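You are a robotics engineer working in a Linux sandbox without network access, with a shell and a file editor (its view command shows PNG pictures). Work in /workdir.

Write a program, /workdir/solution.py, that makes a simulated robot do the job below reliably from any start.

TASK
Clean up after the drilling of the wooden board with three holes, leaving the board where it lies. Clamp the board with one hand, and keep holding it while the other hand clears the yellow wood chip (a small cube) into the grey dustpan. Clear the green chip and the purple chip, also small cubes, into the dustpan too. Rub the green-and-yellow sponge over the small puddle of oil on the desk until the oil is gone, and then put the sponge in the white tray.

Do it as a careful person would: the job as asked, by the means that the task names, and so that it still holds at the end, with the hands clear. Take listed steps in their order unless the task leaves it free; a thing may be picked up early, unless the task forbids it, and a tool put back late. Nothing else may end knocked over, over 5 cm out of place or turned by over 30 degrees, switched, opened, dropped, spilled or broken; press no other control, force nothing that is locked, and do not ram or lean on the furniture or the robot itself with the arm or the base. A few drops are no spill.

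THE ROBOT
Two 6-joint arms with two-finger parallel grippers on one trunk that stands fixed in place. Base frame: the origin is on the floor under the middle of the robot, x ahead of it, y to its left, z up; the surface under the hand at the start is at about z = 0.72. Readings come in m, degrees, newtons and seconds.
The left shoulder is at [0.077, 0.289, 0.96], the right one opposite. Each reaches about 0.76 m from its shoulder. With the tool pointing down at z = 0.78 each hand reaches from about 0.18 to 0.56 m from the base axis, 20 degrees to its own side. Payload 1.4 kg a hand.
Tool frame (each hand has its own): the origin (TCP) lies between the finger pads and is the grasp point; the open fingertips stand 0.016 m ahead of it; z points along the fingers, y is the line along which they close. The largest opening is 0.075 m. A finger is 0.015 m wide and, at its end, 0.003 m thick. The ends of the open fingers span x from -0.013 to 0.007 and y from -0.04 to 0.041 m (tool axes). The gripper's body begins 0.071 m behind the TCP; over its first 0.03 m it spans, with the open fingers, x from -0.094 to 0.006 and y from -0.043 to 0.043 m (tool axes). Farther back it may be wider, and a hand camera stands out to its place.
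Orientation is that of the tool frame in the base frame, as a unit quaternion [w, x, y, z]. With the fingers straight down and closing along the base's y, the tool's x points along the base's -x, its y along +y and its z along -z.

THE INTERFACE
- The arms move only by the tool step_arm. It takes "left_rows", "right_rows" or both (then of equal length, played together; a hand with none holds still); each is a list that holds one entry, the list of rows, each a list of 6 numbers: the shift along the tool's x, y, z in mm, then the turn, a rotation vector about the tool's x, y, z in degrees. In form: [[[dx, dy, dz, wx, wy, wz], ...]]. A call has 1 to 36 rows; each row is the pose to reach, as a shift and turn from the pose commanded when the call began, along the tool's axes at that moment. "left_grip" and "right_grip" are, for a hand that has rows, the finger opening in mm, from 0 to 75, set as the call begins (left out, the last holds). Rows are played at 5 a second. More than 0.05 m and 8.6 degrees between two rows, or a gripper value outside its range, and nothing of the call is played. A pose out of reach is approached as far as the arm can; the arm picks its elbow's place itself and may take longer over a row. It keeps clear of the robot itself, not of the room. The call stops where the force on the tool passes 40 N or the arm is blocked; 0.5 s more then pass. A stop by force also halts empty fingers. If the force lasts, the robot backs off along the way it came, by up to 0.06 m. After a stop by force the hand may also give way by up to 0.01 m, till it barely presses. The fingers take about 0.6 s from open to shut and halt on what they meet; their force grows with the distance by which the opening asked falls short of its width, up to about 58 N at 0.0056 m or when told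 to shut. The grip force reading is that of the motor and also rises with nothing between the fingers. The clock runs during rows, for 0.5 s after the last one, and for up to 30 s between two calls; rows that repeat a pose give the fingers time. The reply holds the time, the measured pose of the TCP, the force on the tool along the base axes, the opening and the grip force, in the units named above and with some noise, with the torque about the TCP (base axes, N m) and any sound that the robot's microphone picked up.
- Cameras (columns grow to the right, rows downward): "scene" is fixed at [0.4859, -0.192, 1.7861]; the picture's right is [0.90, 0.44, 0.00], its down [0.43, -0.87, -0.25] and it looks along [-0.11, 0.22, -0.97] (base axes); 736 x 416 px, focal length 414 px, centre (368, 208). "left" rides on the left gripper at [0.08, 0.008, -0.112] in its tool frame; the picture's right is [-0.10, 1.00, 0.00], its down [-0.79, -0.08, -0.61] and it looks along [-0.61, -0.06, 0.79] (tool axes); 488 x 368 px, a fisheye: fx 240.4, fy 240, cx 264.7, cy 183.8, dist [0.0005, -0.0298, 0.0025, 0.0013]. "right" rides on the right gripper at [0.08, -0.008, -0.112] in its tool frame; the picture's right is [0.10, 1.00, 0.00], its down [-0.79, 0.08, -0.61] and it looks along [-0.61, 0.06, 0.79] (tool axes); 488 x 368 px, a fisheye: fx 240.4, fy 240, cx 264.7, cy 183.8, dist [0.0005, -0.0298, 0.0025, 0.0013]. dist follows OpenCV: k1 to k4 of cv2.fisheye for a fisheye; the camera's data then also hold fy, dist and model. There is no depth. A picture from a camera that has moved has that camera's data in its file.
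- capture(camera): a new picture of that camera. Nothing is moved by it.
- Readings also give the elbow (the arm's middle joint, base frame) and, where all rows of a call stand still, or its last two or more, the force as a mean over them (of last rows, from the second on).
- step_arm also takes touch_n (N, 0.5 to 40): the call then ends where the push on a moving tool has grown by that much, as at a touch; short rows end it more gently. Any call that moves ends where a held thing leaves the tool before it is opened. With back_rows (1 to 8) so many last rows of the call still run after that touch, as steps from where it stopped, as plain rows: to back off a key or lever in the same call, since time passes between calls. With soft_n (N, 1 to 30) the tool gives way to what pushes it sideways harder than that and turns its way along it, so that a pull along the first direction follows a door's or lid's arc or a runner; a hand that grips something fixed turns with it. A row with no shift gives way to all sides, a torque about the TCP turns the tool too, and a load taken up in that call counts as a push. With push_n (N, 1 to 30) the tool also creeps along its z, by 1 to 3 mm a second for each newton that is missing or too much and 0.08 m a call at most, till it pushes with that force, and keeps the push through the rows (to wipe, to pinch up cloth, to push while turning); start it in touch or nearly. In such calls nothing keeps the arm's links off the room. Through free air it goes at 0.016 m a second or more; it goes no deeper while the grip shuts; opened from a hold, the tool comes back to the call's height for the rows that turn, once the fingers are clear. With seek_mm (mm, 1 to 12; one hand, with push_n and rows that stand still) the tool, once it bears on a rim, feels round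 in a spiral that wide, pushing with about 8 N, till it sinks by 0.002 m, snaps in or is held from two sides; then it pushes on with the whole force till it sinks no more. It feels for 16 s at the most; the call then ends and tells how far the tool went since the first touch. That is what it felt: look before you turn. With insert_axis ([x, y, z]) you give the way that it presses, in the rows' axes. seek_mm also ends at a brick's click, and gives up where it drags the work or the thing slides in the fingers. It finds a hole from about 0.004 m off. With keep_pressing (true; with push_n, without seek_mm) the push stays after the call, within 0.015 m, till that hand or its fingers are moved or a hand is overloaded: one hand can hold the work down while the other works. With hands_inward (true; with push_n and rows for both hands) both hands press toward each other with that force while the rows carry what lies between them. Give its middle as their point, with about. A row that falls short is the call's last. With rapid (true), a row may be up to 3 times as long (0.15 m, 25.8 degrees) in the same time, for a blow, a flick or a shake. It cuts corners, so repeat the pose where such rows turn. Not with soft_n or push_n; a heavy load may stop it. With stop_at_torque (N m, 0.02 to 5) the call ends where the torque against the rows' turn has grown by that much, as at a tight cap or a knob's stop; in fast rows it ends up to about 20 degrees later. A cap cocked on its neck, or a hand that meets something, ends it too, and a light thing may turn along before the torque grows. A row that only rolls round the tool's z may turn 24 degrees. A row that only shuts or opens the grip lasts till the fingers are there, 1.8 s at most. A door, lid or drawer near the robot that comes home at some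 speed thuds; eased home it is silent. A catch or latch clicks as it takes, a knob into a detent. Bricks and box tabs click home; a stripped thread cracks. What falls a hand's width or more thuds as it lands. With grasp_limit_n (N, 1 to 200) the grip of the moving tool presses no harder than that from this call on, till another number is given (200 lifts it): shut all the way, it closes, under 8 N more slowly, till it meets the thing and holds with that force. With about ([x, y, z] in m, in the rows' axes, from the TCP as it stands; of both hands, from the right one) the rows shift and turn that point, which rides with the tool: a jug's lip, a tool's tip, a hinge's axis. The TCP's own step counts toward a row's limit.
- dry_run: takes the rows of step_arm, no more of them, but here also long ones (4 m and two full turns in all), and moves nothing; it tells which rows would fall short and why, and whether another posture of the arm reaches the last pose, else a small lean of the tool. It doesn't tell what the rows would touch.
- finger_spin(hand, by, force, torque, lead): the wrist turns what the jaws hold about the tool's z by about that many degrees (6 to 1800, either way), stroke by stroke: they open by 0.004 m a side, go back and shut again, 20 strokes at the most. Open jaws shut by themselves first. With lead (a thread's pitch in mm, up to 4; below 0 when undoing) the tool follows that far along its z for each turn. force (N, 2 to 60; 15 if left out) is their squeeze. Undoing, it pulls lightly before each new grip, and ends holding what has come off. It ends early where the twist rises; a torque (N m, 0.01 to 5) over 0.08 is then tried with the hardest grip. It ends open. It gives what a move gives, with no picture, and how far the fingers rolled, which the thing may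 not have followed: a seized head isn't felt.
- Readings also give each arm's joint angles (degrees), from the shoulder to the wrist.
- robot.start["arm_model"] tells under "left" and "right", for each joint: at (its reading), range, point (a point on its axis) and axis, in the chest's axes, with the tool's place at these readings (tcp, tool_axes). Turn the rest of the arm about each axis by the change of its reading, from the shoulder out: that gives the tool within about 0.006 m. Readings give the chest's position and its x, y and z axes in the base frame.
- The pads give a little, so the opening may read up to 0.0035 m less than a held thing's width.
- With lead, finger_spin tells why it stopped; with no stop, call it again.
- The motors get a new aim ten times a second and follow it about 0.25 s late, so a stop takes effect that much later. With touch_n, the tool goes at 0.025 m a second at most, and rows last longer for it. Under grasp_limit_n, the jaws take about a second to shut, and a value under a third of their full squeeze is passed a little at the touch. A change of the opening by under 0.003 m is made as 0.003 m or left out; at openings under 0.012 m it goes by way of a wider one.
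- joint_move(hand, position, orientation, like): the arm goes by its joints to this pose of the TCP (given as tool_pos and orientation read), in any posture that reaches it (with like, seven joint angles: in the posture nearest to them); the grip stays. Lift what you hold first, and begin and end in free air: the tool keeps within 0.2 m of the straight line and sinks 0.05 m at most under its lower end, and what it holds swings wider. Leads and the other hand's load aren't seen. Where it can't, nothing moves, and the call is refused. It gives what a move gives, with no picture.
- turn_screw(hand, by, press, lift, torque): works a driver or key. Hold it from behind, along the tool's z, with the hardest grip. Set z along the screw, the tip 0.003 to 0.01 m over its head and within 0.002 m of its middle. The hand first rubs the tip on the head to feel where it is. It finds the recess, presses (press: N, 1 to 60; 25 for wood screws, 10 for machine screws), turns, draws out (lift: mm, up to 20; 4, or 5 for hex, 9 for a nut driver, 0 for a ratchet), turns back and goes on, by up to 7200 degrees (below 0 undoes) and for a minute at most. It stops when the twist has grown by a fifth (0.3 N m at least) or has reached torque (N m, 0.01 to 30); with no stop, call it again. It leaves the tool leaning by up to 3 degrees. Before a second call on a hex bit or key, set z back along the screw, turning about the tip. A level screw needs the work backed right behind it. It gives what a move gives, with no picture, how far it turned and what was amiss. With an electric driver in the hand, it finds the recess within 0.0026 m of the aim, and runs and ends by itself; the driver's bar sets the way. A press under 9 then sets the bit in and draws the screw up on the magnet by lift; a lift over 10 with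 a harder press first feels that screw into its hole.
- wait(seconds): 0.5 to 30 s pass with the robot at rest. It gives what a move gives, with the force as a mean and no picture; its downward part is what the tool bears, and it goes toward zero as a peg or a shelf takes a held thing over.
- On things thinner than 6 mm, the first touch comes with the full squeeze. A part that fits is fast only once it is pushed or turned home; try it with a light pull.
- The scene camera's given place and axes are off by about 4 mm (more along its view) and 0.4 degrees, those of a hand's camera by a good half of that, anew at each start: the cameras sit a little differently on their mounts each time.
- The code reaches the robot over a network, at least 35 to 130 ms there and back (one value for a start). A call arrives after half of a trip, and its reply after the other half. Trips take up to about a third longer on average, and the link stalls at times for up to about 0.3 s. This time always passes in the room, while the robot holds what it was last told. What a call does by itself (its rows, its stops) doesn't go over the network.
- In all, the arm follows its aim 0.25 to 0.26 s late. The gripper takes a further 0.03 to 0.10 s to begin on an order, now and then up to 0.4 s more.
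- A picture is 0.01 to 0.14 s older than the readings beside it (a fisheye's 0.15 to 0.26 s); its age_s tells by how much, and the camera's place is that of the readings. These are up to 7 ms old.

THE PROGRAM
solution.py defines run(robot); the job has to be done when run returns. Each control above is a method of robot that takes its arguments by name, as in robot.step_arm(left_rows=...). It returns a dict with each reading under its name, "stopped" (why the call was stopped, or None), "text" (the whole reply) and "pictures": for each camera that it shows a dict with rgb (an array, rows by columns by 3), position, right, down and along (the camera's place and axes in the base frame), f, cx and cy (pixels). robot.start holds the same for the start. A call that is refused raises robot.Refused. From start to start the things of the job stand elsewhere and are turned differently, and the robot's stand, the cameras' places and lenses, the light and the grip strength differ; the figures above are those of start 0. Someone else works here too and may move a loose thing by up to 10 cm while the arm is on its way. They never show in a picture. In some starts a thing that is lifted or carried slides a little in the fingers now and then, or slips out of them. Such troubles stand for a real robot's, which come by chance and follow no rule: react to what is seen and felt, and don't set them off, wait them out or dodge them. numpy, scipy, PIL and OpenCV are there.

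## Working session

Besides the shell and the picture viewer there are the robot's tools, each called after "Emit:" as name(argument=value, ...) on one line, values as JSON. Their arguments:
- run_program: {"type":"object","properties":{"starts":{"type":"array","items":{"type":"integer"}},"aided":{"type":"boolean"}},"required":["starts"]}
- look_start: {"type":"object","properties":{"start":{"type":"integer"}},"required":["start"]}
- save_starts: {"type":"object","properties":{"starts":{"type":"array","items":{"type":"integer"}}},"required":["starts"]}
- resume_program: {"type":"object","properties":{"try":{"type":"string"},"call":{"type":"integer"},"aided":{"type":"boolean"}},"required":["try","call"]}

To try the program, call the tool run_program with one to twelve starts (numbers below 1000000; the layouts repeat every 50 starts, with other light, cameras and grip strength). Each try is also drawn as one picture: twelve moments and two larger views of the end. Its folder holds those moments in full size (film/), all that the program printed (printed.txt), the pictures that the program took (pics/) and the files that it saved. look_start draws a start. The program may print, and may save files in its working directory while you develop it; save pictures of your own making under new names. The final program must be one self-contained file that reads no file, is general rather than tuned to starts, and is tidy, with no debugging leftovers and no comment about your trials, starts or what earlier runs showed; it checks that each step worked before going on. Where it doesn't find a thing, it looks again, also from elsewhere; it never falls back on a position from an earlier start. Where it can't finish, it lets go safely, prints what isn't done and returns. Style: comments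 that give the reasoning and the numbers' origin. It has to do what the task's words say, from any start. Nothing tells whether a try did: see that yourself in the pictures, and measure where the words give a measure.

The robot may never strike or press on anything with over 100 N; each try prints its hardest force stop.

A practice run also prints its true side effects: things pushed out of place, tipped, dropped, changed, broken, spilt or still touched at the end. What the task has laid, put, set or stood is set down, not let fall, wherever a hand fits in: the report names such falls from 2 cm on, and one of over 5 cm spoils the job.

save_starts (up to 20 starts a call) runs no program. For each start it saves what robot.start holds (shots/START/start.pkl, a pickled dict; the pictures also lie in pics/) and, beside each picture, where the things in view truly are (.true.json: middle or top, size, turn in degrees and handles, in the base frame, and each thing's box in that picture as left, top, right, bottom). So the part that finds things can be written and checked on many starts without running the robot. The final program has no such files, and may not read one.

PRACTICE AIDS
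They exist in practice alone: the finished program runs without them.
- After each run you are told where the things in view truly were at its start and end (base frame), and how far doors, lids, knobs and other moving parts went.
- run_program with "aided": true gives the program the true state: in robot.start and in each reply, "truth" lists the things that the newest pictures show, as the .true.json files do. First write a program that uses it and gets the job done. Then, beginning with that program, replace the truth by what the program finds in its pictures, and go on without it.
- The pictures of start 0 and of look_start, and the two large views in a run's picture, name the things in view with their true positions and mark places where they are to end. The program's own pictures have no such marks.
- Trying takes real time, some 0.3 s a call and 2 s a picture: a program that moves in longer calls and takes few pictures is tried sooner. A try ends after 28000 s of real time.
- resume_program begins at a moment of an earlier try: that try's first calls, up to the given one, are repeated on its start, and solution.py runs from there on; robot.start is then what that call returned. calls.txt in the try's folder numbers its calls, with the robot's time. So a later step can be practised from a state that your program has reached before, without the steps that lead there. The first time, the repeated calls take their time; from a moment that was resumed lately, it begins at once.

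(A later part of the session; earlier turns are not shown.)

```bash
cd /workdir && wc -l src/*.py devsrc/*.py && cat src/f_job.py
```

```text
   79 src/a_base.py
  110 src/b_arm.py
  399 src/c_vis.py
  375 src/d_plan.py
  121 src/e_act.py
  531 src/f_job.py
  114 src/z_dev.py
   66 devsrc/trouble.py
 1795 total


# ---------------------------------------------------------------- the job

THINGS = ("board", "pan", "tray", "sponge") + CHIPS              # what others can lie on comes first
PARK = {hand: pose([0.27, 0.47 * s, 0.98], tool_rot(20 * s)) for hand, s in SIDE.items()}    # out of the scene camera's way
LOOKOUTS = ((0.3, 0.1), (0.3, 0.3), (0.44, 0.3), (0.44, 0.1))    # for the left hand; from each it sees 0.3 m round
MIDDLE = np.array([0.45, 0.0])                # of the part of the desk that is worked on
TRIES = 8                                     # for each step
EASY = 4.0                                    # at a lower cost than this, the other hand isn't considered


class Job:
    def __init__(self, robot):
        self.robot = robot
        self.arms = [Arm(robot, hand) for hand in SIDE]
        self.things = {}                      # the places of the things that lie about, as last seen
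        self.scene, self.clutter = None, np.zeros((0, 6))
        self.bias, self.drift = np.zeros(3), np.zeros(3)         # the scene camera's error: as made up for, and still to be
        self.puddle, self.flecks = None, []   # the oil's middle, and from there the points of it that a rub has left
        self.rubs, self.wiped = 0, False
        self.tried = []                       # poses that the hands have set out for
        self.set_down = []                    # names of the things put on the desk meanwhile
        self.setbacks = 0                     # in the step at hand

    def other(self, arm):
        return self.arms[1 - self.arms.index(arm)]

    def carrier(self, name):
        return next((arm for arm in self.arms if arm.load == name), None)

    def boxes(self, leave_out=None):
        clutter = [box for box in self.clutter if self.puddle is None or np.linalg.norm(box[:2] - self.puddle) > 0.05]    # not its glare
        return FIXED + clutter + boxes_of(self.things, leave_out)

    def lies_in(self, name, vessel):
        if name not in self.things or vessel not in self.things:
            return False
        at = inv(placed(self.things[vessel])) @ placed(self.things[name])
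        if vessel == "pan":                   # its middle over the flat floor
            return np.all(np.abs(at[:2, 3]) < (0.068, 0.1))
        return np.all(np.abs(apply(at, HULL[name])[:, :2]) < (0.082, 0.057))      # all of it within the rim

    # ------------------------------------------------------------ getting about

    def travel(self, arm, T, opening=None):
        """Goes to T; out of a tight place, first some way back as it came."""
        for back, berth in itertools.product((0, 5, 15), (WIDE, NARROW)):
            poses = [arm.at] + arm.trail[::-1][:back]
            path = route(arm.hand, joints(arm.hand, poses[-1]), joints(arm.hand, T), arm.tool_balls(opening or 0),
                         self.boxes(), self.other(arm).balls(), berth)
            if path:
                q = np.vstack([between(arm.hand, a, b) for a, b in zip(path, path[1:])])
                poses = poses[1:] + list(frames(arm.hand, q)[3])
                arm.trail = []
                arm.follow(poses, opening)
                arm.trail = poses
                return
        raise Setback(f"the {arm.hand} arm finds no free way")

    def park(self, arm):
        if not arm.load and not arm.clamp and apart(arm.at, PARK[arm.hand])[0] > 0.02:
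            arm.back_away()
            self.travel(arm, PARK[arm.hand])

    def beside(self, arm, stance):
        """Where the hand's camera sees what the held sponge hides from the hover: 0.1 m to one side,
        over the desk, and a little back, since the camera looks ahead."""
        across = stance.T[:3, 1]
        T = shifted(hover_of(stance), np.array([s * 0.1 * across + back * np.cross(UP, across) for back in (0.03, 0) for s in (1, -1)]))
        cost = 20 * np.linalg.norm(T[:, :2, 3] - MIDDLE, axis=1) + [0, 0, 1, 1]
        options = stances(arm.hand, T, cost, arm.opening, self.boxes(), [0 * UP], load_balls(arm.load, arm.hold))
        return options[0].T if options else hover_of(stance)

    # ------------------------------------------------------------ looking

    def realign(self):
        """Shifts all that is known to where a hand has last seen things: the scene camera is off
        by up to 20 mm, and near the end of an arm's reach that decides."""
        shift, self.drift = self.drift, np.zeros(3)
        self.bias = self.bias + shift
        self.things = {name: place + [*shift, 0] for name, place in self.things.items()}
        self.tried = [shifted(T, shift) for T in self.tried]
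        self.clutter[:, :2] += shift[:2]
        if self.scene is not None:
            self.scene.T = shifted(self.scene.T, shift)
        if self.puddle is not None:
            self.puddle = self.puddle + shift[:2]

    def survey(self):
        """Parks the free hands and looks from above. Gives the names of the things seen."""
        for arm in self.arms:
            self.park(arm)
        self.realign()
        self.scene = View(self.robot.capture(camera="scene")["pictures"]["scene"], np.vstack([arm.balls() for arm in self.arms]), self.bias)
        held = [arm.load or arm.clamp and "board" for arm in self.arms]
        hidden = [name for name, place in self.things.items() if sample(self.scene.open, self.scene.project([place[:3]]))[0] < 1]
        seen = [name for name in THINGS if name not in held and self.spot(self.scene, name, name in hidden)]
        self.clutter = self.scene.clutter(self.things)
        if self.puddle is None:
            self.spot(self.scene, "oil")
        return seen

    def spot(self, view, name, hidden=False):
        """Notes where the view shows the named thing, if it does. If an arm hides its known place, only a plain sight counts."""
        if name == "oil":
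            patches = [patch for patch in view.oil(self.things) if cv2.contourArea(patch) > PUDDLE_AREA]
            if patches:
                self.puddle = (patches[0].min(0) + patches[0].max(0)) / 2
            return bool(patches)
        found = view.find(name, self.things, least=2.0) if hidden else view.find(name, self.things, self.things.get(name))
        if found:
            self.things[name] = found[0]
        return bool(found)

    def locate(self, *names):
        """Makes sure that these things' places are known: from above, or else with the hands' cameras."""
        def missing(name):
            return self.puddle is None if name == "oil" else name not in self.things and not self.carrier(name)

        if any(map(missing, names)):
            self.survey()
        for name in filter(missing, names):
            if not any(self.search(arm, name) for arm in self.arms if not arm.clamp):
                raise Setback(f"the {name} is nowhere to be seen")

    def search(self, arm, name):
        found = False
        for x, y in LOOKOUTS:
            try:
                self.travel(arm, pose([x, y * SIDE[arm.hand], 0.88], tool_rot(0)))
            except Setback:
                continue
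            found = self.spot(arm.view(), name)
            if found:
                break
        self.park(arm)
        return found

    def sight(self, arm, name, stance, again=False, needed=True):
        """Looks at a thing with the hand's camera, maybe again from nearby. The stance is planned for the
        thing's known place; gives what the hand has to read in order to lie so to the thing as it truly is."""
        view = arm.view()
        read = view.tool
        known = expected = self.things[name]
        if again:
            expected = arm.sighting[0]
            view.correct(*arm.sighting[1:])
        found = view.find(name, self.things, expected)
        if found:
            place, true = found[0], found[1] @ inv(arm.mount)
            period = np.radians(SYMMETRY[name])
            place[3] = known[3] + (place[3] - known[3] + period / 2) % period - period / 2
            if again and abs(place[3] - expected[3]) > 0.15:     # from low down, a cube looks alike when turned either way
                place[3] = min(place[3], expected[3], key=lambda yaw: abs(yaw - known[3]))
            off = (place - known)[:3] * [1, 1, 0]
            if np.linalg.norm(place[:3] - known[:3]) > 0.04 or abs(place[3] - known[3]) > 0.3:      # beyond both cameras' errors
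                self.things[name] = place
                self.drift = off * 0.01 / max(np.linalg.norm(off), 0.04)     # a little, in case they are that far apart
                raise Setback(f"the {name} has been moved")
        if found and not (again and np.linalg.norm(place[:3] - expected[:3]) > 0.015):              # two good looks agree within 5 mm
            arm.sighting, self.drift = (place, true[:3, 3] - read[:3, 3], true[:3, :3] @ read[:3, :3].T), 0.8 * off
        elif needed:
            del self.things[name]
            raise Setback(f"the {arm.hand} hand doesn't see the {name}")
        place, shift, swing = arm.sighting
        T = stance.T
        seen = placed(place) @ inv(placed(known)) @ T
        # A few degrees matter less than reach and room: near their ends, the turn is left out.
        turns = Rotation.from_rotvec(np.outer((1, 0.5, 0), rotvec(swing.T @ seen[:3, :3] @ T[:3, :3].T))).as_matrix()
        options = pose(seen[:3, 3] - shift, turns @ T[:3, :3])
        q = joints(arm.hand, np.stack([options, shifted(options, stance.way)], 1))
        room = gaps(self.other(arm).balls()[None], arm_balls(arm.hand, q, arm.tool_balls()).reshape(3, -1, 4))[0]
        cost = [0, 0.3, 1.2] + 6 * short_of(room - GUARD, 0.03) + strain(q).max(1)
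        cost[(slack(q).min(1) < 0) | (room < GUARD - 0.003)] = np.inf
        if cost.min() == np.inf:
            raise Setback(f"as the {arm.hand} hand sees the {name}, it can't get there this way")
        return options[cost.argmin()]

    # ------------------------------------------------------------ planning

    def costs(self, options):
        """A stance costs more for each time it has been tried, so that a retry goes about it differently."""
        return np.array([option.cost for option in options]) + sum(0.8 * alike(options, T) for T in self.tried)

    def placing(self, arm, name, hold, spots, other_balls):
        options = placings(arm.hand, name, hold, spots, self.boxes(name)) if len(spots) else []
        if not options:
            return Stance(np.inf)
        cost = self.costs(options) + crowding(gaps(other_balls[None], bulk(options))[0])
        return options[cost.argmin()]._replace(cost=cost.min())

    def pairing(self, picks, partners):
        return self.costs(picks)[:, None] + self.costs(partners) + crowding(gaps(bulk(picks), bulk(partners)))

    def plan(self, arm, name, goals, partners=None):
        """The best way for an arm to take a thing to each of goals(arm), which are sets of spots, while
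        the other arm is in one of the partner stances, or where it is now. Gives cost, grasp and partner."""
        if partners is None:
            partners = [Stance(0, self.other(arm).at, balls=self.other(arm).balls())]
        picks = grasps(arm.hand, name, self.things[name], self.boxes(name))
        best = (np.inf, None, None)
        if not picks or not partners:
            return best
        total = self.pairing(picks, partners)
        goals = goals(arm)
        for _ in range(25):
            i, j = np.unravel_index(total.argmin(), total.shape)
            if total[i, j] >= best[0] - 0.3:
                break
            pick, partner = picks[i], partners[j]
            hold = hold_of(name, self.things[name], pick.T)
            puts = [pick._replace(cost=0)]    # by a corner, the sponge is only drawn nearer
            if pick.shut != BY_CORNER:
                puts = [self.placing(arm, name, hold, spots, partner.balls) for spots in goals]
            cost = total[i, j] + sum(put.cost for put in puts)
            if cost < best[0]:
                park, there, on = joints(arm.hand, np.array([PARK[arm.hand], hover_of(pick), hover_of(puts[0])]))
                empty = hand_balls(arm.hand, pick.opening)
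                if (route(arm.hand, park, there, empty, self.boxes(), partner.balls)
                        and route(arm.hand, there, on, np.vstack([empty, load_balls(name, hold)]), self.boxes(name), partner.balls)):
                    best = (cost, pick, partner)
            total[np.ix_(alike(picks, pick.T), alike(partners, partner.T))] = np.inf
        return best

    def choose(self, name, vessel, goals, partners=((None, 0),)):
        """The arm, grasp and partner stance with which to take a thing; first the arm on its vessel's side.
        partners lists the kinds of partner stances, each with what it costs to resort to them."""
        best = (np.inf, None, None, None)
        for arm, (kind, extra) in itertools.product(self.arms if self.things[vessel][1] > 0 else self.arms[::-1], partners):
            if best[0] > EASY + extra + self.handover(arm, name):
                cost, *plan = self.plan(arm, name, goals, kind and self.clamp_options(self.other(arm), kind))
                best = min(best, (cost + extra, *plan, arm), key=lambda entry: entry[0])
        if best[3] is None:
            raise Setback(f"no hand has a way to take the {name} to the {vessel}")
        return best[3], best[1], best[2]

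    def handover(self, arm, name):
        """The cost of the hands' changing over at the board, as they must if the one far from the pan takes
        the yellow chip. One hand should hold it throughout, so this is kept for when all else has failed."""
        return max(25 - 5 * self.setbacks, 0) if name == "yellow" and SIDE[arm.hand] * self.things["pan"][1] < 0 else 0

    def relay_spots(self, arm, name, taker, extra=0.0):
        """Places where the arm could put a thing on the desk for the taker to have it again. They cost
        what that would; for the yellow chip, with the taker's other hand on the board."""
        boxes, holder = self.boxes(name), self.other(taker)
        partners = [Stance(0, PARK[holder.hand], balls=arm_balls(holder.hand, joints(holder.hand, PARK[holder.hand]), holder.tool_balls()))]
        if name == "yellow":
            partners = clamps(holder.hand, self.things["board"], boxes, self.boxes("board"))[:300:4]
        spots = []
        for x, y, cost in desk_spots(name, self.scene, self.things, self.puddle):
            away = [(x, y) - foot(hand)[:2] for hand in (taker.hand, arm.hand)]
            yaw = np.arctan2(away[0][1], away[0][0])             # square to the taker, the sponge lengthwise
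            picks = np.linalg.norm(away, axis=1).max() < 0.68 and grasps(taker.hand, name, np.array([x, y, DESK, yaw]), boxes, 30)
            if picks and partners:
                cost += self.pairing(picks, partners).min() + 2 * np.linalg.norm(away[1]) + extra
                spots += [[x, y, DESK, yaw + np.radians(a + b), cost + abs(b) / 30]
                          for a in range(0, 360, SYMMETRY[name]) for b in (0, -15, 15, -30, 30)]
        return np.array([spot for spot in spots if spot[4] < np.inf]).reshape(-1, 5)

    def chip_spots(self, arm, name):
        """In the pan or, if only the other hand gets there, on the desk for that hand to take it on."""
        pan = self.things["pan"]
        if SIDE[arm.hand] * pan[1] > 0:
            return pan_spots(pan)
        extra = self.handover(arm, name) + 10 * self.set_down.count(name)
        return np.vstack([pan_spots(pan), self.relay_spots(arm, name, self.other(arm), extra)])

    def sponge_spots(self, arm):
        """What the sponge is still to be taken to."""
        oil = [] if self.wiped or self.puddle is None else [wipe_spots(self.puddle, self.boxes("sponge"))]
        return oil + [tray_spots(self.things["tray"])]

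    def clamp_options(self, arm, kind):
        """The stances of a kind in which this arm could hold the board; one that it is in saves letting go."""
        options = kind(arm.hand, self.things["board"], self.boxes(), self.boxes("board"))
        if arm.clamp:
            return [arm.clamp._replace(cost=0, balls=arm.balls())] + [option._replace(cost=option.cost + 6) for option in options]
        tight = np.minimum(crowding(gaps(self.other(arm).balls()[None], bulk(options))[0]), 5) if options else []
        return [option._replace(cost=option.cost + extra) for option, extra in zip(options, tight)]

    # ------------------------------------------------------------ taking and putting

    def approach(self, arm, name, stance):
        """Goes to the stance, steered by a look from the hover and another from halfway down."""
        self.tried.append(stance.T)
        arm.spread = stance.opening
        self.travel(arm, hover_of(stance), arm.spread)
        arm.hover = shifted(self.sight(arm, name, stance), stance.way)
        arm.settle(arm.hover, 0.004)
        arm.settle(shifted(arm.hover, -0.5 * stance.way), 0.004)
        # If the second look fails twice at this stance, the view is to blame, and the first one has to do.
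        T = self.sight(arm, name, stance, again=True, needed=sum(alike([stance], T)[0] for T in self.tried) < 2)
        arm.hover = shifted(T, stance.way)
        arm.settle(shifted(T, 0.5 * stance.way), 0.004)
        arm.settle(T)
        if apart(arm.at, T)[0] > 0.007:       # half of the room that the open fingers leave on either side
            raise Setback(f"the {arm.hand} hand doesn't get to the {name}")

    def clamp(self, arm, stance):
        """Takes hold of the board. If the other hand has it, that one lets go only afterwards, room permitting."""
        other = self.other(arm)
        if not (arm.clamp and arm.clamp.T is stance.T):
            self.unclamp(arm)
            if gaps(other.balls()[None], stance.balls[None])[0, 0] < GUARD + 0.01:
                self.unclamp(other)
            self.approach(arm, "board", stance)
            above = arm.at
            if stance.shut:
                arm.grip(0, 20)
                missed = not arm.holds() or abs(arm.opening - stance.shut) > 0.006
            else:
                arm.bear_down(9)
                missed = apart(above, arm.at)[0] > 0.015         # beside the wood, it would sink by 25 mm or more
            if missed:
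                raise Setback(f"the {arm.hand} hand has missed the board")
            arm.clamp, arm.seat = stance, arm.at
        self.unclamp(other)
        self.realign()

    def unclamp(self, arm):
        if arm.clamp:
            arm.grip(arm.spread)
            arm.clamp = None
            self.park(arm)

    def check_grips(self):
        reply = self.robot.wait(seconds=0.5)
        for arm in self.arms:
            arm.read(reply)
            if (arm.load or arm.clamp) and not arm.holds():
                raise Setback(f"the {arm.hand} hand has lost the {arm.load or 'board'}")

    def take(self, arm, name, stance):
        self.approach(arm, name, stance)
        self.check_grips()
        arm.grip(stance.shut, 30)
        if name in CHIPS and 0.033 < arm.opening < 0.0405:       # neither by two faces (30 mm) nor by two edges (42 mm)
            raise Setback(f"the {name} chip sits askew in the {arm.hand} hand")
        arm.load, arm.hold = name, hold_of(name, self.things.pop(name), stance.T)
        if not arm.holds():
            raise Setback(f"the {arm.hand} hand has missed the {name}")
        arm.back_away()

    def draw_near(self, arm, name, stance):
        """Slides a thing nearer if the stance gives so slight a grip that it might fall. Tells whether it did."""
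        place = self.things[name]
        move = slide(arm.hand, name, place, stance, self.boxes(name)) if slight(name, place, stance) else None
        if move is None:
            return False
        self.approach(arm, name, stance)
        arm.grip(stance.shut, 20)
        arm.follow(line(arm.at, move @ arm.at, 0.006))
        arm.hover = shifted(arm.at, HOVER * UP)
        arm.grip(arm.spread)
        del self.things[name]
        return True

    def put(self, arm, spots):
        """Sets the load down at the best of the spots, and looks where it lies."""
        name = arm.load
        stance = self.placing(arm, name, arm.hold, spots, self.other(arm).balls())
        if stance.cost == np.inf:
            raise Setback(f"the {arm.hand} hand has no way to set the {name} down")
        self.tried.append(stance.T)
        at = stance.T @ arm.hold
        height = surface(self.things, name, at[:2, 3])
        T, doubt = stance.T, 0.008
        if height == DESK:                    # nothing to steer by, and the height is the less sure
            self.travel(arm, hover_of(stance))
            doubt = 0.02
        elif height == DESK + TRAY_FLOOR:
            self.travel(arm, self.beside(arm, stance))
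            T = self.sight(arm, "tray", stance)
            self.travel(arm, shifted(T, stance.way))
            self.sight(arm, "tray", stance, again=True, needed=False)          # to tell if it has been moved meanwhile
        else:
            self.travel(arm, hover_of(stance))
            T = self.sight(arm, "pan", stance)
        arm.hover = shifted(T, stance.way)
        arm.settle(arm.hover, 0.004)
        arm.lower(T, doubt)
        self.check_grips()
        arm.grip(arm.spread if height == DESK else stance.opening)
        arm.load, self.things[name] = None, np.r_[at[:2, 3], height, np.arctan2(at[1, 0], at[0, 0])]
        if height == DESK:
            self.set_down.append(name)
        arm.back_away()
        found = arm.view().find(name, self.things, self.things[name])
        there = found and np.linalg.norm(found[0][:2] - self.things[name][:2]) < 0.035
        if name not in self.survey() and not there:
            del self.things[name]
            self.locate(name)

    # ------------------------------------------------------------ wiping

    def rub(self, arm, stance, aside):
        """Lets the sponge sink onto the desk by a light push, then rubs at that height, round a point that lies
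        aside from the stance. Under a lasting push it would sink to the fingertips and drag."""
        self.travel(arm, hover_of(stance))
        arm.hover = hover_of(stance)
        arm.lower(stance.T, 0.02)
        at = stance.T @ arm.hold
        shifts = strokes(np.arctan2(at[1, 0], at[0, 0]), carried(stance.T, arm.tool_balls()), self.boxes(), aside)
        arm.follow(shifted(arm.at, shifts))
        arm.back_away()

    def oil_left(self, arm, stance):
        """Takes the sponge out of the scene camera's way, and gives the points of oil that this sees."""
        far, angle = grid((0.13, 0.17, 0.21), YAWS)
        T = shifted(hover_of(stance), far[:, None] * turn(2, angle)[..., 0])
        cost = 10 * np.linalg.norm(T[:, :2, 3] - MIDDLE, axis=1)             # over the desk, in case it slips
        options = stances(arm.hand, T, cost, arm.opening, self.boxes(), [0 * UP], load_balls("sponge", arm.hold))
        self.travel(arm, next((option.T for option in options if not self.scene.hides(option.balls, self.puddle)), PARK[arm.hand]))
        self.survey()
        return self.scene.stains(self.things, self.puddle)

    # ------------------------------------------------------------ the steps

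    def clear(self, name):
        """Brings a chip into the pan, the yellow one with the board held. Drawing it near and a relay take a round each."""
        def goals(arm):
            return [self.chip_spots(arm, name)]

        for _ in range(4):
            self.locate("pan", name, *["board"] * (name == "yellow"))
            if self.lies_in(name, "pan"):
                return
            arm = self.carrier(name)
            if arm is None and name == "yellow":
                # A pinch holds the board best; pressing on it leaves the other hand more room.
                arm, _, partner = self.choose(name, "pan", goals, ((clamps, 0), (presses, max(9 - 4 * self.setbacks, 0))))
                self.clamp(self.other(arm), partner)
                pick = self.plan(arm, name, goals)[1]            # anew, for the clamp as it has turned out
                if pick is None:
                    raise Setback("the hand on the board is in the way")
                self.take(arm, name, pick)
            elif arm is None:
                arm, pick, _ = self.choose(name, "pan", goals)
                if self.draw_near(arm, name, pick):
                    continue
                self.take(arm, name, pick)
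            elif name == "yellow" and not self.other(arm).clamp:
                self.put(arm, self.relay_spots(arm, name, arm))          # the board has got away: begin again
                continue
            self.put(arm, self.chip_spots(arm, name))
        if not self.lies_in(name, "pan"):
            raise Setback(f"the {name} chip isn't in the pan")

    def sponge_in_hand(self):
        """The arm that holds the sponge, after taking it if need be."""
        for _ in range(4):
            self.locate("sponge", "tray")
            if self.carrier("sponge"):
                return self.carrier("sponge")
            arm, pick, _ = self.choose("sponge", "tray", self.sponge_spots)
            if not self.draw_near(arm, "sponge", pick):
                self.take(arm, "sponge", pick)
        raise Setback("the sponge can't be taken across its width")

    def wipe(self):
        """Rubs until no oil shows; twice at least, for drops that are too fine to be seen."""
        while not self.wiped and self.rubs < TRIES:
            self.locate("oil")
            arm = self.sponge_in_hand()
            stance = self.placing(arm, "sponge", arm.hold, wipe_spots(self.puddle, self.boxes()), self.other(arm).balls())
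            if stance.cost == np.inf:
                raise Setback(f"the {arm.hand} hand has no way to get the sponge to the oil")
            self.rub(arm, stance, max(self.flecks, key=np.linalg.norm, default=(0, 0)))
            self.rubs += 1
            self.flecks = self.oil_left(arm, stance) - self.puddle
            self.wiped = self.rubs >= 2 and len(self.flecks) == 0

    def stow_sponge(self):
        self.locate("sponge", "tray")
        if not self.lies_in("sponge", "tray"):
            self.put(self.sponge_in_hand(), tray_spots(self.things["tray"]))
        if not self.lies_in("sponge", "tray"):
            raise Setback("the sponge isn't in the tray")

    def free_hands(self):
        """Sets down whatever is still carried, lets go of the board and parks."""
        for arm in self.arms:
            if arm.load:
                self.put(arm, self.relay_spots(arm, arm.load, arm))
        for arm in self.arms:
            self.unclamp(arm)
            self.park(arm)

    def recover(self):
        """After a setback: empty fingers open, the hands back away, and the desk is looked at anew."""
        reply = self.robot.wait(seconds=0.5)
        for arm in self.arms:
            arm.read(reply)
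            if not ((arm.load or arm.clamp) and arm.holds()):
                arm.load = arm.clamp = None
                if arm.hover is not None:
                    arm.grip(arm.spread)
            if not arm.clamp:
                arm.back_away()
        self.survey()

    def attempt(self, step, *args):
        for self.setbacks in range(TRIES):
            try:
                if self.setbacks:
                    self.recover()
                return step(*args)
            except (Setback, self.robot.Refused) as why:
                print("Setback:", why)

    def undone(self):
        left = [f"the {name} chip isn't in the dustpan" for name in CHIPS if not self.lies_in(name, "pan")]
        return left + ["the oil isn't wiped up"] * (not self.wiped) + ["the sponge isn't in the tray"] * (not self.lies_in("sponge", "tray"))

    def run(self):
        self.attempt(self.survey)
        for _ in range(2):                    # the second round mends what the last look shows to be amiss
            for name in CHIPS:
                self.attempt(self.clear, name)
                self.attempt(self.free_hands)
            for step in (self.wipe, self.stow_sponge, self.free_hands):
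                self.attempt(step)
            if not self.undone():
                print("The job is done.")
                return
        print("Not done:", "; ".join(self.undone()) + ".")


def run(robot):
    Job(robot).run()
```

```bash
cd /workdir && cat src/d_plan.py
```

```text
# ---------------------------------------------------------------- keeping clear

# Each thing as upright boxes: middle x and y, size in x and y, height.
BOXES = {name: [(0, 0, CHIP, CHIP, CHIP)] for name in CHIPS}
BOXES["board"], BOXES["sponge"] = [(0, 0, *BOARD)], [(0, 0, *SPONGE)]
BOXES["tray"] = [box for s in (1, -1) for box in ((0.079 * s, 0, 0.011, 0.119, 0.032), (0, 0.056 * s, 0.169, 0.007, 0.032))]
BOXES["pan"] = [(-0.081, 0, 0.008, 0.245, 0.055), (-0.145, 0, 0.13, 0.035, 0.064)] + [
    (x, y, length, 0.006, top) for y in (-0.121, 0.121)
    for x, length, top in ((-0.04, 0.085, 0.052), (0.033, 0.066, 0.043), (0.099, 0.066, 0.022))]
# In the base frame (x, y, yaw, half sizes, top): the desk; the robot's plate, with the 15 mm that the robot
# keeps off it; its pole, the arms' feet, and a fence on either side, short of the room's wall.
FIXED = [(0, 0, 0, 9, 9, DESK), (0, 0, 0, 0.165, 0.45, 0.9), (0, 0, 0, 0.06, 0.08, 2.0)] + [
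    box for s in (1, -1) for box in ((0.06, 0.3 * s, 0, 0.04, 0.04, 1.0), (0, 1.68 * s, 0, 9, 1, 9))]
GUARD = 0.012        # the robot itself halts an arm this near to the other one
MARGIN = 0.025       # a hand is up to 20 mm from where it is read
# The room to keep over the desk's things on the way, and how steeply it is gained from a tighter end.
# A leaning hand's camera hangs low and may be tilted 12 mm lower still, so the wider one comes first.
WIDE, NARROW = (0.042, 0.6), (MARGIN, 0.1)


def boxes_of(things, leave_out=None):
    return [(*apply(placed(place), [x, y, 0])[:2], place[3], sx / 2, sy / 2, place[2] + height)
            for name, place in things.items() if name != leave_out for x, y, sx, sy, height in BOXES[name]]


def distances(balls, boxes):
    """How far each ball is from the nearest box."""
    x, y, z = (balls[..., i, None].astype(np.float32) for i in range(3))
    bx, by, yaw, half_x, half_y, top = np.array(boxes, np.float32).T
    x, y, c, s = x - bx, y - by, np.cos(yaw), np.sin(yaw)
    out = (np.abs(c * x + s * y) - half_x, np.abs(c * y - s * x) - half_y, z - top)
    return np.sqrt(sum(np.maximum(d, 0) ** 2 for d in out).min(-1)) - balls[..., 3]


def between(hand, a, b, step=0.025, turn_step=6.0):
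    """Joint angles on the straight way from a to b, without a, at about such steps of the tool."""
    T = frames(hand, np.linspace(a, b, 9))[3]
    length = np.linalg.norm(np.diff(T[:, :3, 3], axis=0), axis=1).max() * 8
    angle = np.degrees(np.linalg.norm(rotvec(np.swapaxes(T[:-1, :3, :3], 1, 2) @ T[1:, :3, :3]), axis=1)).max() * 8
    return np.linspace(a, b, int(max(length / step, angle / turn_step)) + 2)[1:]


def route(hand, start, goal, tool_balls, boxes, other, berth=NARROW):
    """Joint angles that lead from start to goal clear of the boxes and the other arm, or None."""
    rng = np.random.default_rng()
    margin, slope = np.transpose([berth, NARROW])

    def room(q):
        """To the desk with its things, and to the robot."""
        balls = arm_balls(hand, q, tool_balls)
        desk, robot = (distances(balls[:, :-len(LINKS[0])], part).min(1) for part in (boxes[:1] + boxes[len(FIXED):], FIXED[1:]))
        return np.c_[desk, np.minimum(robot, gaps(other[None], balls)[0] - GUARD)]

    ends = np.array([start, goal])
    end_poses, end_room, end_slack = frames(hand, ends)[3], room(ends), min(0, slack(ends).min())

    def clear(a, b):
        q = between(hand, a, b, 0.015, 5.0)
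        away = np.linalg.norm(frames(hand, q)[3][:, None, :3, 3] - end_poses[:, :3, 3], axis=-1)
        wanted = np.minimum(margin, (end_room - 0.003 + slope * away[..., None]).min(1))
        return slack(b) >= end_slack and np.all(room(q) > wanted)

    def shortened(path):
        for _ in range(40 if len(path) > 2 else 0):
            i, j = np.sort(rng.choice(len(path) - 1, 2, replace=False))
            a, b = (path[k] + rng.random() * (path[k + 1] - path[k]) for k in (i, j))
            if clear(a, b):
                path = path[:i + 1] + [a, b] + path[j + 1:]
        return pruned(path)

    def pruned(path):
        if len(path) == 1:
            return path
        reached = next((j for j in range(len(path) - 1, 1, -1) if clear(path[0], path[j])), 1)
        return path[:1] + pruned(path[reached:])

    # As low as will do, since what slips from the fingers then has less far to fall.
    for lift in (0, 0.02, 0.04, 0.07, 0.11, 0.16):
        path = [start, *joints(hand, shifted(end_poses, lift * UP)), goal]
        if all(clear(a, b) for a, b in zip(path, path[1:])):
            return pruned(path)

    # Otherwise two random trees grow towards each other (RRT-Connect), ever wider round the straight way.
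    trees = [([start], [0]), ([goal], [0])]
    weights = np.array([3, 3, 2, 1.5, 1.2, 0.7])                 # about how far each joint moves the hand

    def grow(tree, target, steps):
        nodes, parents = tree
        i = int(np.linalg.norm((np.array(nodes) - target) * weights, axis=1).argmin())
        for _ in range(steps):
            far = np.linalg.norm((target - nodes[i]) * weights)
            q = nodes[i] + (target - nodes[i]) * min(1, 0.4 / max(far, 1e-9))
            if not clear(nodes[i], q):
                return False
            nodes.append(q)
            parents.append(i)
            i = len(nodes) - 1
            if far <= 0.4:
                return True
        return False

    def branch(tree):
        nodes, parents = tree
        chain = [len(nodes) - 1]
        while chain[-1]:
            chain.append(parents[chain[-1]])
        return [nodes[i] for i in chain]

    for k in range(1200):
        near, far = trees[k % 2], trees[1 - k % 2]
        size = len(near[0])
        target = start + rng.random() * (goal - start) + rng.normal(size=6) * min(0.25 + k / 300, 1.0)
        grow(near, np.clip(target, *LIMIT), 2)
        if len(near[0]) > size and grow(far, near[0][-1], 30):
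            return shortened(branch(trees[0])[::-1] + branch(trees[1])[1:])
    return None


# ---------------------------------------------------------------- choosing how to take and put
# Every way of doing a thing gets a cost that stands for its risk: 0 is easy, 1 is worth a detour.

# way leads from T up to the hover; the fingers come with the one opening and close to shut.
Stance = collections.namedtuple("Stance", "cost T way opening balls shut", defaults=[None] * 4 + [0.0])
ACROSS, BY_CORNER = 0.044, 0.026              # the openings at which the sponge is held with about 6 N
HOVER = 0.05
EYE = np.array([0.08, 0, -0.112])             # the camera's place in the tool's frame


def short_of(value, wanted):
    return np.maximum(1 - value / wanted, 0) ** 2


def strain(q):
    """The cost of leaving the joints less than 12 degrees, or the arm less than 30 mm, for corrections."""
    return 2 * short_of(slack(q), 12) + 3 * short_of(spare(q), 0.03)


def stances(hand, T, cost, opening, boxes, ways, load=None, tip_boxes=None, most=500):
    """The tool poses T that the hand can take and back away from by one of the ways, cheapest first."""
    T, cost = np.concatenate([T] * len(ways)), np.concatenate([cost + 0.1 * i for i in range(len(ways))])
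    way = np.concatenate([np.broadcast_to(way, (len(T) // len(ways), 3)) for way in ways])
    q = joints(hand, np.stack([T, shifted(T, way)], 1))
    cost = cost + strain(q).max(1)
    order = np.flatnonzero(slack(q).min(1) > 0)
    order = order[np.argsort(cost[order])]
    tool_balls = hand_balls(hand, opening)
    fingers = 2 * len(FINGER)
    found = []
    for chunk in np.array_split(order, len(order) // 200 + 1):
        if len(chunk) == 0 or len(found) >= most and sorted(s.cost for s in found)[most - 1] < cost[chunk[0]]:
            break
        balls = arm_balls(hand, q[chunk], tool_balls)
        room = distances(balls[:, 0, :-len(LINKS[0])], boxes)
        if tip_boxes is not None:
            room[:, :fingers] = distances(balls[:, 0, :fingers], tip_boxes)
        # A hand steered by its camera is right to 5 mm at the fingertips and to 4 degrees.
        wanted = 0.005 + 0.07 * np.linalg.norm(balls[:, 0, :room.shape[1], :3] - T[chunk, None, :3, 3], axis=-1)
        sure = (room / wanted).min(1)
        high = distances(balls[:, 1, :-len(LINKS[0])], boxes).min(1)
        total = cost[chunk] + 3 * short_of(high, MARGIN)
        if load is None:
            eye = carried(shifted(T[chunk], way[chunk] / 2), np.r_[EYE, 0][None])
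            sight = eye + (carried(T[chunk], np.array([[0, 0, 0.01, 0]])) - eye) * np.linspace(0.2, 0.8, 7)[:, None]
            total += 4 * short_of(distances(sight, (tip_boxes or boxes)[1:]).min(1), 0.018)      # something may hide the thing
        else:
            sure = np.minimum(sure, distances(carried(T[chunk], load), boxes[1:]).min(1) / 0.012)
        total += 5 * short_of(sure, 1.3)
        found += [Stance(total[k], T[i], way[i], opening, balls[k].reshape(-1, 4))
                  for k, i in enumerate(chunk) if sure[k] > 0.15 and high[k] > 0.008]
    return sorted(found, key=lambda s: s.cost)[:most]


def crowding(gap):
    """The cost of two arms this near to each other; each is steered some mm off its plan."""
    return np.where(gap > GUARD + 0.005, 6 * short_of(gap - GUARD, 0.05), np.inf)


def slide(hand, name, place, stance, boxes):
    """The move by which to draw a thing nearer along the desk, the sponge also more lengthwise; None for lack of room."""
    towards = (foot(hand) - place[:3]) * [1, 1, 0]
    angle, length, twist = grid(np.radians([0, -20, 20, -40, 40]), (0.06, 0.04, 0.025), np.radians([0, -20, 20, -35, 35] if name == "sponge" else [0]))
    shifts = turn(2, angle) @ towards * length[:, None] / np.linalg.norm(towards) + 0.003 * UP
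    moves = np.array([pose(place[:3] + share * shifts, turn(2, share * twist)) for share in (0.25, 0.5, 0.75, 1)]) @ pose(-place[:3], np.eye(3))
    balls = np.vstack([carried(stance.T, hand_balls(hand, stance.opening)), load_balls(name, placed(place))])
    room = distances(carried(moves, balls), boxes[1:]).min((0, 2))
    crosswise = np.abs(np.sin(place[3] + twist - np.arctan2(towards[1], towards[0])))
    q = joints(hand, moves[-1] @ stance.T)
    cost = short_of(room, 0.03) - 10 * length * np.cos(angle) + 2 * crosswise + strain(q) * np.abs(twist)
    cost[(room < 0.005) | (slack(q) < 0)] = np.inf
    return moves[-1, cost.argmin()] if cost.min() < np.inf else None


def sponge_grasps(hand, place, boxes):
    """Across its width, with the tips 11 mm over the desk for the wiping. Lying crosswise far off, it can only be
    pinched at a corner and drawn nearer: lifted like that, or dragged by its top, it would roll over."""
    face, lean = grid((0, 180), range(0, 51, 5))
    R = tool_rot(np.degrees(place[3]) + face, lean)
    T = pose(place[:3] + 0.019 * UP - R @ [-0.003, 0, 0.01], R)
    across = [s._replace(shut=ACROSS) for s in stances(hand, T, ((lean - 20) / 40) ** 2, 0.075, boxes, [HOVER * UP])]
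    if across and across[0].cost < 2 or place[2] != DESK:
        return across
    x, y, lean = grid((1, -1), (1, -1), range(20, 51, 5))
    R = tool_rot(np.degrees(place[3] + np.arctan2(-y, -x)), lean)
    T = pose(apply(placed(place), np.c_[0.028 * x, 0.013 * y, 0 * x + 0.007]) - R @ [0.006, 0, 0.016], R)    # 24 mm in
    by_corner = [s._replace(shut=BY_CORNER) for s in stances(hand, T, 6 + ((lean - 35) / 30) ** 2, 0.075, boxes, [HOVER * UP])]
    return across + [s for s in by_corner if slide(hand, "sponge", place, s, boxes) is not None]


def grasps(hand, name, place, boxes, most=500):
    """Ways to take a chip or the sponge."""
    if name == "sponge":
        return sponge_grasps(hand, place, boxes)
    # Best square on, with the tips 9 mm past the middle; askew, canted or short where nothing else goes.
    # At 15 degrees askew the chip turns square, at 45 it is held by two edges; in between it may spring out.
    faces, skews = range(0, 360, 90), (-15, -8, 0, 8, 15)
    options = [grid(faces, skews, range(-30, 66, 5), (-10, 0, 10), (0, 0.005, 0.01, 0.015)),
               grid(faces, [45], range(-30, 66, 5), (-10, 0, 10), (0, 0.005))]
    if place[2] == DESK:                      # enough to slide it; a wide cant lifts the camera, so the hand can lie flatter
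        options.append(grid(faces, skews, range(45, 66, 5), range(-30, 31, 10), [0.02]))
    face, skew, lean, cant, short = np.hstack(options)
    R = tool_rot(np.degrees(place[3]) + face + skew, lean, cant)
    height = CHIP / 2 + np.maximum(np.abs(cant) - 10, 0) / 5000                # the lower finger has to clear the desk
    T = pose(place[:3] + height[:, None] * UP - R @ [-0.003, 0, 0.007] - R[:, :, 2] * short[:, None], R)
    cost = np.minimum((skew / 15) ** 2, 3) + (cant / 10) ** 2 + (short / 0.008) ** 2 + ((lean - 20) / 50) ** 2
    return stances(hand, T, cost, 0.06, boxes, [HOVER * UP, -HOVER * 1.2 * R[:, :, 2]], most=most)


def slight(name, place, stance):
    """Whether the stance gets only a corner of the sponge, or the near half of a chip on the desk."""
    if name == "sponge":
        return stance.shut == BY_CORNER
    return place[2] == DESK and apply(inv(stance.T), place[:3] + CHIP / 2 * UP)[2] > 0.016


def pinches():
    """Where the board can be pinched without being turned by it: the middle, the direction of closing
    (in the board's frame), the width there and a cost. A finger is 24 mm wide at the board's top,
    so it bears 12.6 mm from the middle of the round hole."""
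    found = [((x, y), (1, 0), 0.015, 0.0) for x in (-0.0245, 0.0245) for y in (0.045, 0.054, 0.063)]   # the long hole's sides
    found += [((0, 0.093), (0, 1), 0.014, 0.5), ((0, 0.0103), (0, 1), 0.0234, 1.5)]                    # its ends
    found += [((x, ROUND_HOLE), (1, 0), 0.0194, 1.0) for x in (-0.0223, 0.0223)]                      # the round hole's sides
    found += [((0, y), (1, 0), BOARD[0], 0.5) for y in (-0.085, -0.06, -0.03, 0, 0.03, 0.06, 0.085)]   # right across
    return found


def low_view(R):
    """The cost of a camera so low that it sees the board's holes edge-on."""
    return 4 * short_of(R[:, 2] @ EYE + HOVER / 2, 0.08)


def clamps(hand, place, boxes, other_boxes):
    """Ways to pinch the board, with the fingertips 11 mm below its top."""
    found = []
    for middle, way, width, cost in pinches():
        face, lean = grid((-90, 90), np.arange(0, 56, 5))
        R = tool_rot(np.degrees(place[3] + np.arctan2(way[1], way[0])) + face, lean)
        tip = np.array([[0.006, 0, 0.016], [-0.008, 0, 0.016], [0.006, 0, 0.004], [-0.02, 0, 0.004]]) @ np.swapaxes(R, 1, 2)
        T = pose(apply(placed(place), [*middle, BOARD[2] - 0.011]) - np.c_[tip.mean(1)[:, :2], tip[..., 2].min(1)], R)
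        opening = min(width + 0.021, 0.075)   # this puts the inner finger near the middle of its hole
        for stance in stances(hand, T, cost + ((lean - 25) / 50) ** 2 + low_view(R), opening, boxes, [HOVER * UP], tip_boxes=other_boxes):
            found.append(stance._replace(balls=arm_balls(hand, joints(hand, stance.T), hand_balls(hand, width)), shut=width))
    return sorted(found, key=lambda s: s.cost)


def presses(hand, place, boxes, other_boxes):
    """Ways to clamp the board to the desk with shut fingers, at points that have 8 mm or more
    of wood all round. The fingertips halt 5 mm over them."""
    points = np.array([(s * x, y, BOARD[2] + 0.005) for s in (1, -1) for x, y in ((0.0235, -0.0915), (0.0235, 0.0915), (0.019, 0.01))])
    index, heading, lean, roll = grid(range(len(points)), range(0, 360, 20), (20, 35, 50, 65), range(-90, 91, 45))
    R = tool_rot(heading, lean) @ turn(2, np.radians(roll))
    tips = grid((0.006, -0.008), (-0.003, 0.003), [0.016]).T @ np.swapaxes(R, 1, 2)
    T = pose(apply(placed(place), points[index.astype(int)]) - tips[np.arange(len(R)), tips[..., 2].argmin(1)], R)
    cost = ((lean - 20) / 50) ** 2 + (roll / 120) ** 2 + low_view(R)
    found = stances(hand, T, cost, 0.0, boxes, [HOVER * UP], tip_boxes=other_boxes)
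    return [stance._replace(balls=stance.balls[:len(stance.balls) // 2]) for stance in found]     # without the hover's


def hold_of(name, place, T):
    """A thing's pose in the tool's frame once the fingers, closing at T, have squared it to themselves."""
    hold = inv(T) @ placed(place)
    if name == "sponge":
        return hold
    up, middle = hold[:3, 2] * [1, 0, 1], apply(hold, [0, 0, CHIP / 2]) * [1, 0, 1]
    R = turn(1, np.arctan2(up[0], up[2]))
    return pose(middle - R[:, 2] * CHIP / 2, R)


def load_balls(name, hold):
    """A held thing as balls in the tool's frame."""
    if name == "sponge":
        balls = [[x, y, 0.016, 0.019] for x in (-0.03, 0, 0.03) for y in (-0.015, 0.015)]
    else:
        balls = [[0, 0, CHIP / 2, 0.022]]
    return carried(hold, np.array(balls))


def placings(hand, name, hold, spots, boxes):
    """Ways to set the held thing down. A spot is x, y, height, yaw, cost. The thing may be tipped
    about the line of closing: it then touches with an edge and settles by a few mm."""
    sponge = name == "sponge"
    index, tip = grid(range(len(spots)), (0, -8, 8, -15, 15) if sponge else (0, -10, 10, -20, 20, -30, 30))
    spots = spots[index.astype(int)]
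    R = turn(2, spots[:, 3]) @ hold[:3, :3].T @ turn(1, np.radians(tip))
    body = apply(hold, corners(*SPONGE[:2], 0, SPONGE[2]) if sponge else HULL[name]) @ np.swapaxes(R, 1, 2)
    T = pose(spots[:, :3] - np.c_[body.mean(1)[:, :2], body[..., 2].min(1)], R)
    steep = np.maximum(np.degrees(np.arccos(-R[:, 2, 2].clip(-1, 1))) - 30, 0)     # then the camera is too low to see well
    cost = spots[:, 4] + (tip / (12 if sponge else 25)) ** 2 + (steep / 20) ** 2
    # From 70 mm up the load clears the pan's walls.
    return stances(hand, T, cost, 0.075 if sponge else 0.05, boxes, [0.07 * UP], load_balls(name, hold), most=300)


YAWS = np.radians(range(0, 360, 15))


def pan_spots(place):
    """Well inside the pan, 35 mm or more from where its flat floor ends."""
    x, y, yaw = grid(np.linspace(-0.035, 0.035, 5), np.linspace(-0.066, 0.066, 7), YAWS)
    return np.c_[apply(placed(place), np.c_[x, y, 0 * x + PAN_FLOOR]), yaw, 0.4 * (x / 0.035) ** 2 + 0.2 * (y / 0.066) ** 2]


def tray_spots(place):
    x, yaw = grid((0, -0.01, 0.01), np.radians([0, 180, -8, 8, 172, 188]))
    return np.c_[apply(placed(place), np.c_[x, 0 * x, 0 * x + TRAY_FLOOR]), place[3] + yaw, np.abs(x) * 20 + np.abs(np.sin(yaw)) * 3]


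def desk_spots(name, scene, things, puddle):
    """Places with bare, dry desk all round them: x, y and a cost for too little of it."""
    xy = grid(np.arange(0.3, 0.62, 0.03), np.arange(-0.3, 0.31, 0.03)).T
    free = cv2.distanceTransform((scene.bare(things) & scene.wood()).astype(np.uint8), cv2.DIST_L2, 3)
    room = sample(free, scene.project(np.c_[xy, np.full(len(xy), DESK)])) * (scene.T[2, 3] - DESK) / scene.f[0]
    if puddle is not None:
        room = np.minimum(room, np.linalg.norm(xy - puddle, axis=1) - 0.03)
    room -= np.linalg.norm(HULL[name][:, :2], axis=1).max()
    return np.c_[xy, 4 * short_of(room, 0.035)][room > 0]


def strokes(yaw, balls, boxes, aside=(0, 0)):
    """The shifts that rub a sponge over the desk: four rounds that close in from 26 by 37 mm off their
    middle. They are cut short where the balls would come within 10 mm of something."""
    angle = np.arange(1, 49) * np.pi / 6
    rise = np.minimum(angle / 2, 1)[:, None]
    size = np.minimum(1, 1.5 - angle / 24)
    wanted = rise * (np.c_[0.026 * size * np.sin(angle), 0.037 * size * np.cos(angle), 0 * angle] @ turn(2, yaw).T + [*aside, 0])
    shares = np.linspace(1, 0, 11)
    moved = balls + np.pad(shares[:, None, None] * wanted, ((0, 0), (0, 0), (0, 1)))[:, :, None]
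    fits = distances(moved, boxes[1:]).min(-1) > 0.01
    fits[-1] = True
    return wanted * shares[fits.argmax(0), None]


def wipe_spots(middle, boxes):
    """The sponge on the oil, turned any way; cheaper where the strokes have more room."""
    spots = []
    for yaw in YAWS:
        balls = load_balls("sponge", placed([*middle, DESK, yaw]))
        there, anywhere = (np.linalg.norm(strokes(yaw, balls, b), axis=1).sum() for b in (boxes, FIXED))
        spots.append([*middle, DESK, yaw, 10 * (1 - there / anywhere)])
    return np.array(spots)


def alike(options, T):
    """Which of the stances lie within 15 mm and 12 degrees of T."""
    poses = np.array([option.T for option in options])
    cosine = ((poses[:, :3, :3] * T[:3, :3]).sum((1, 2)) - 1) / 2
    return (np.linalg.norm(poses[:, :3, 3] - T[:3, 3], axis=1) < 0.015) & (cosine > np.cos(np.radians(12)))


def bulk(options):
    return np.array([option.balls for option in options])


def hover_of(stance):
    return shifted(stance.T, stance.way)
```

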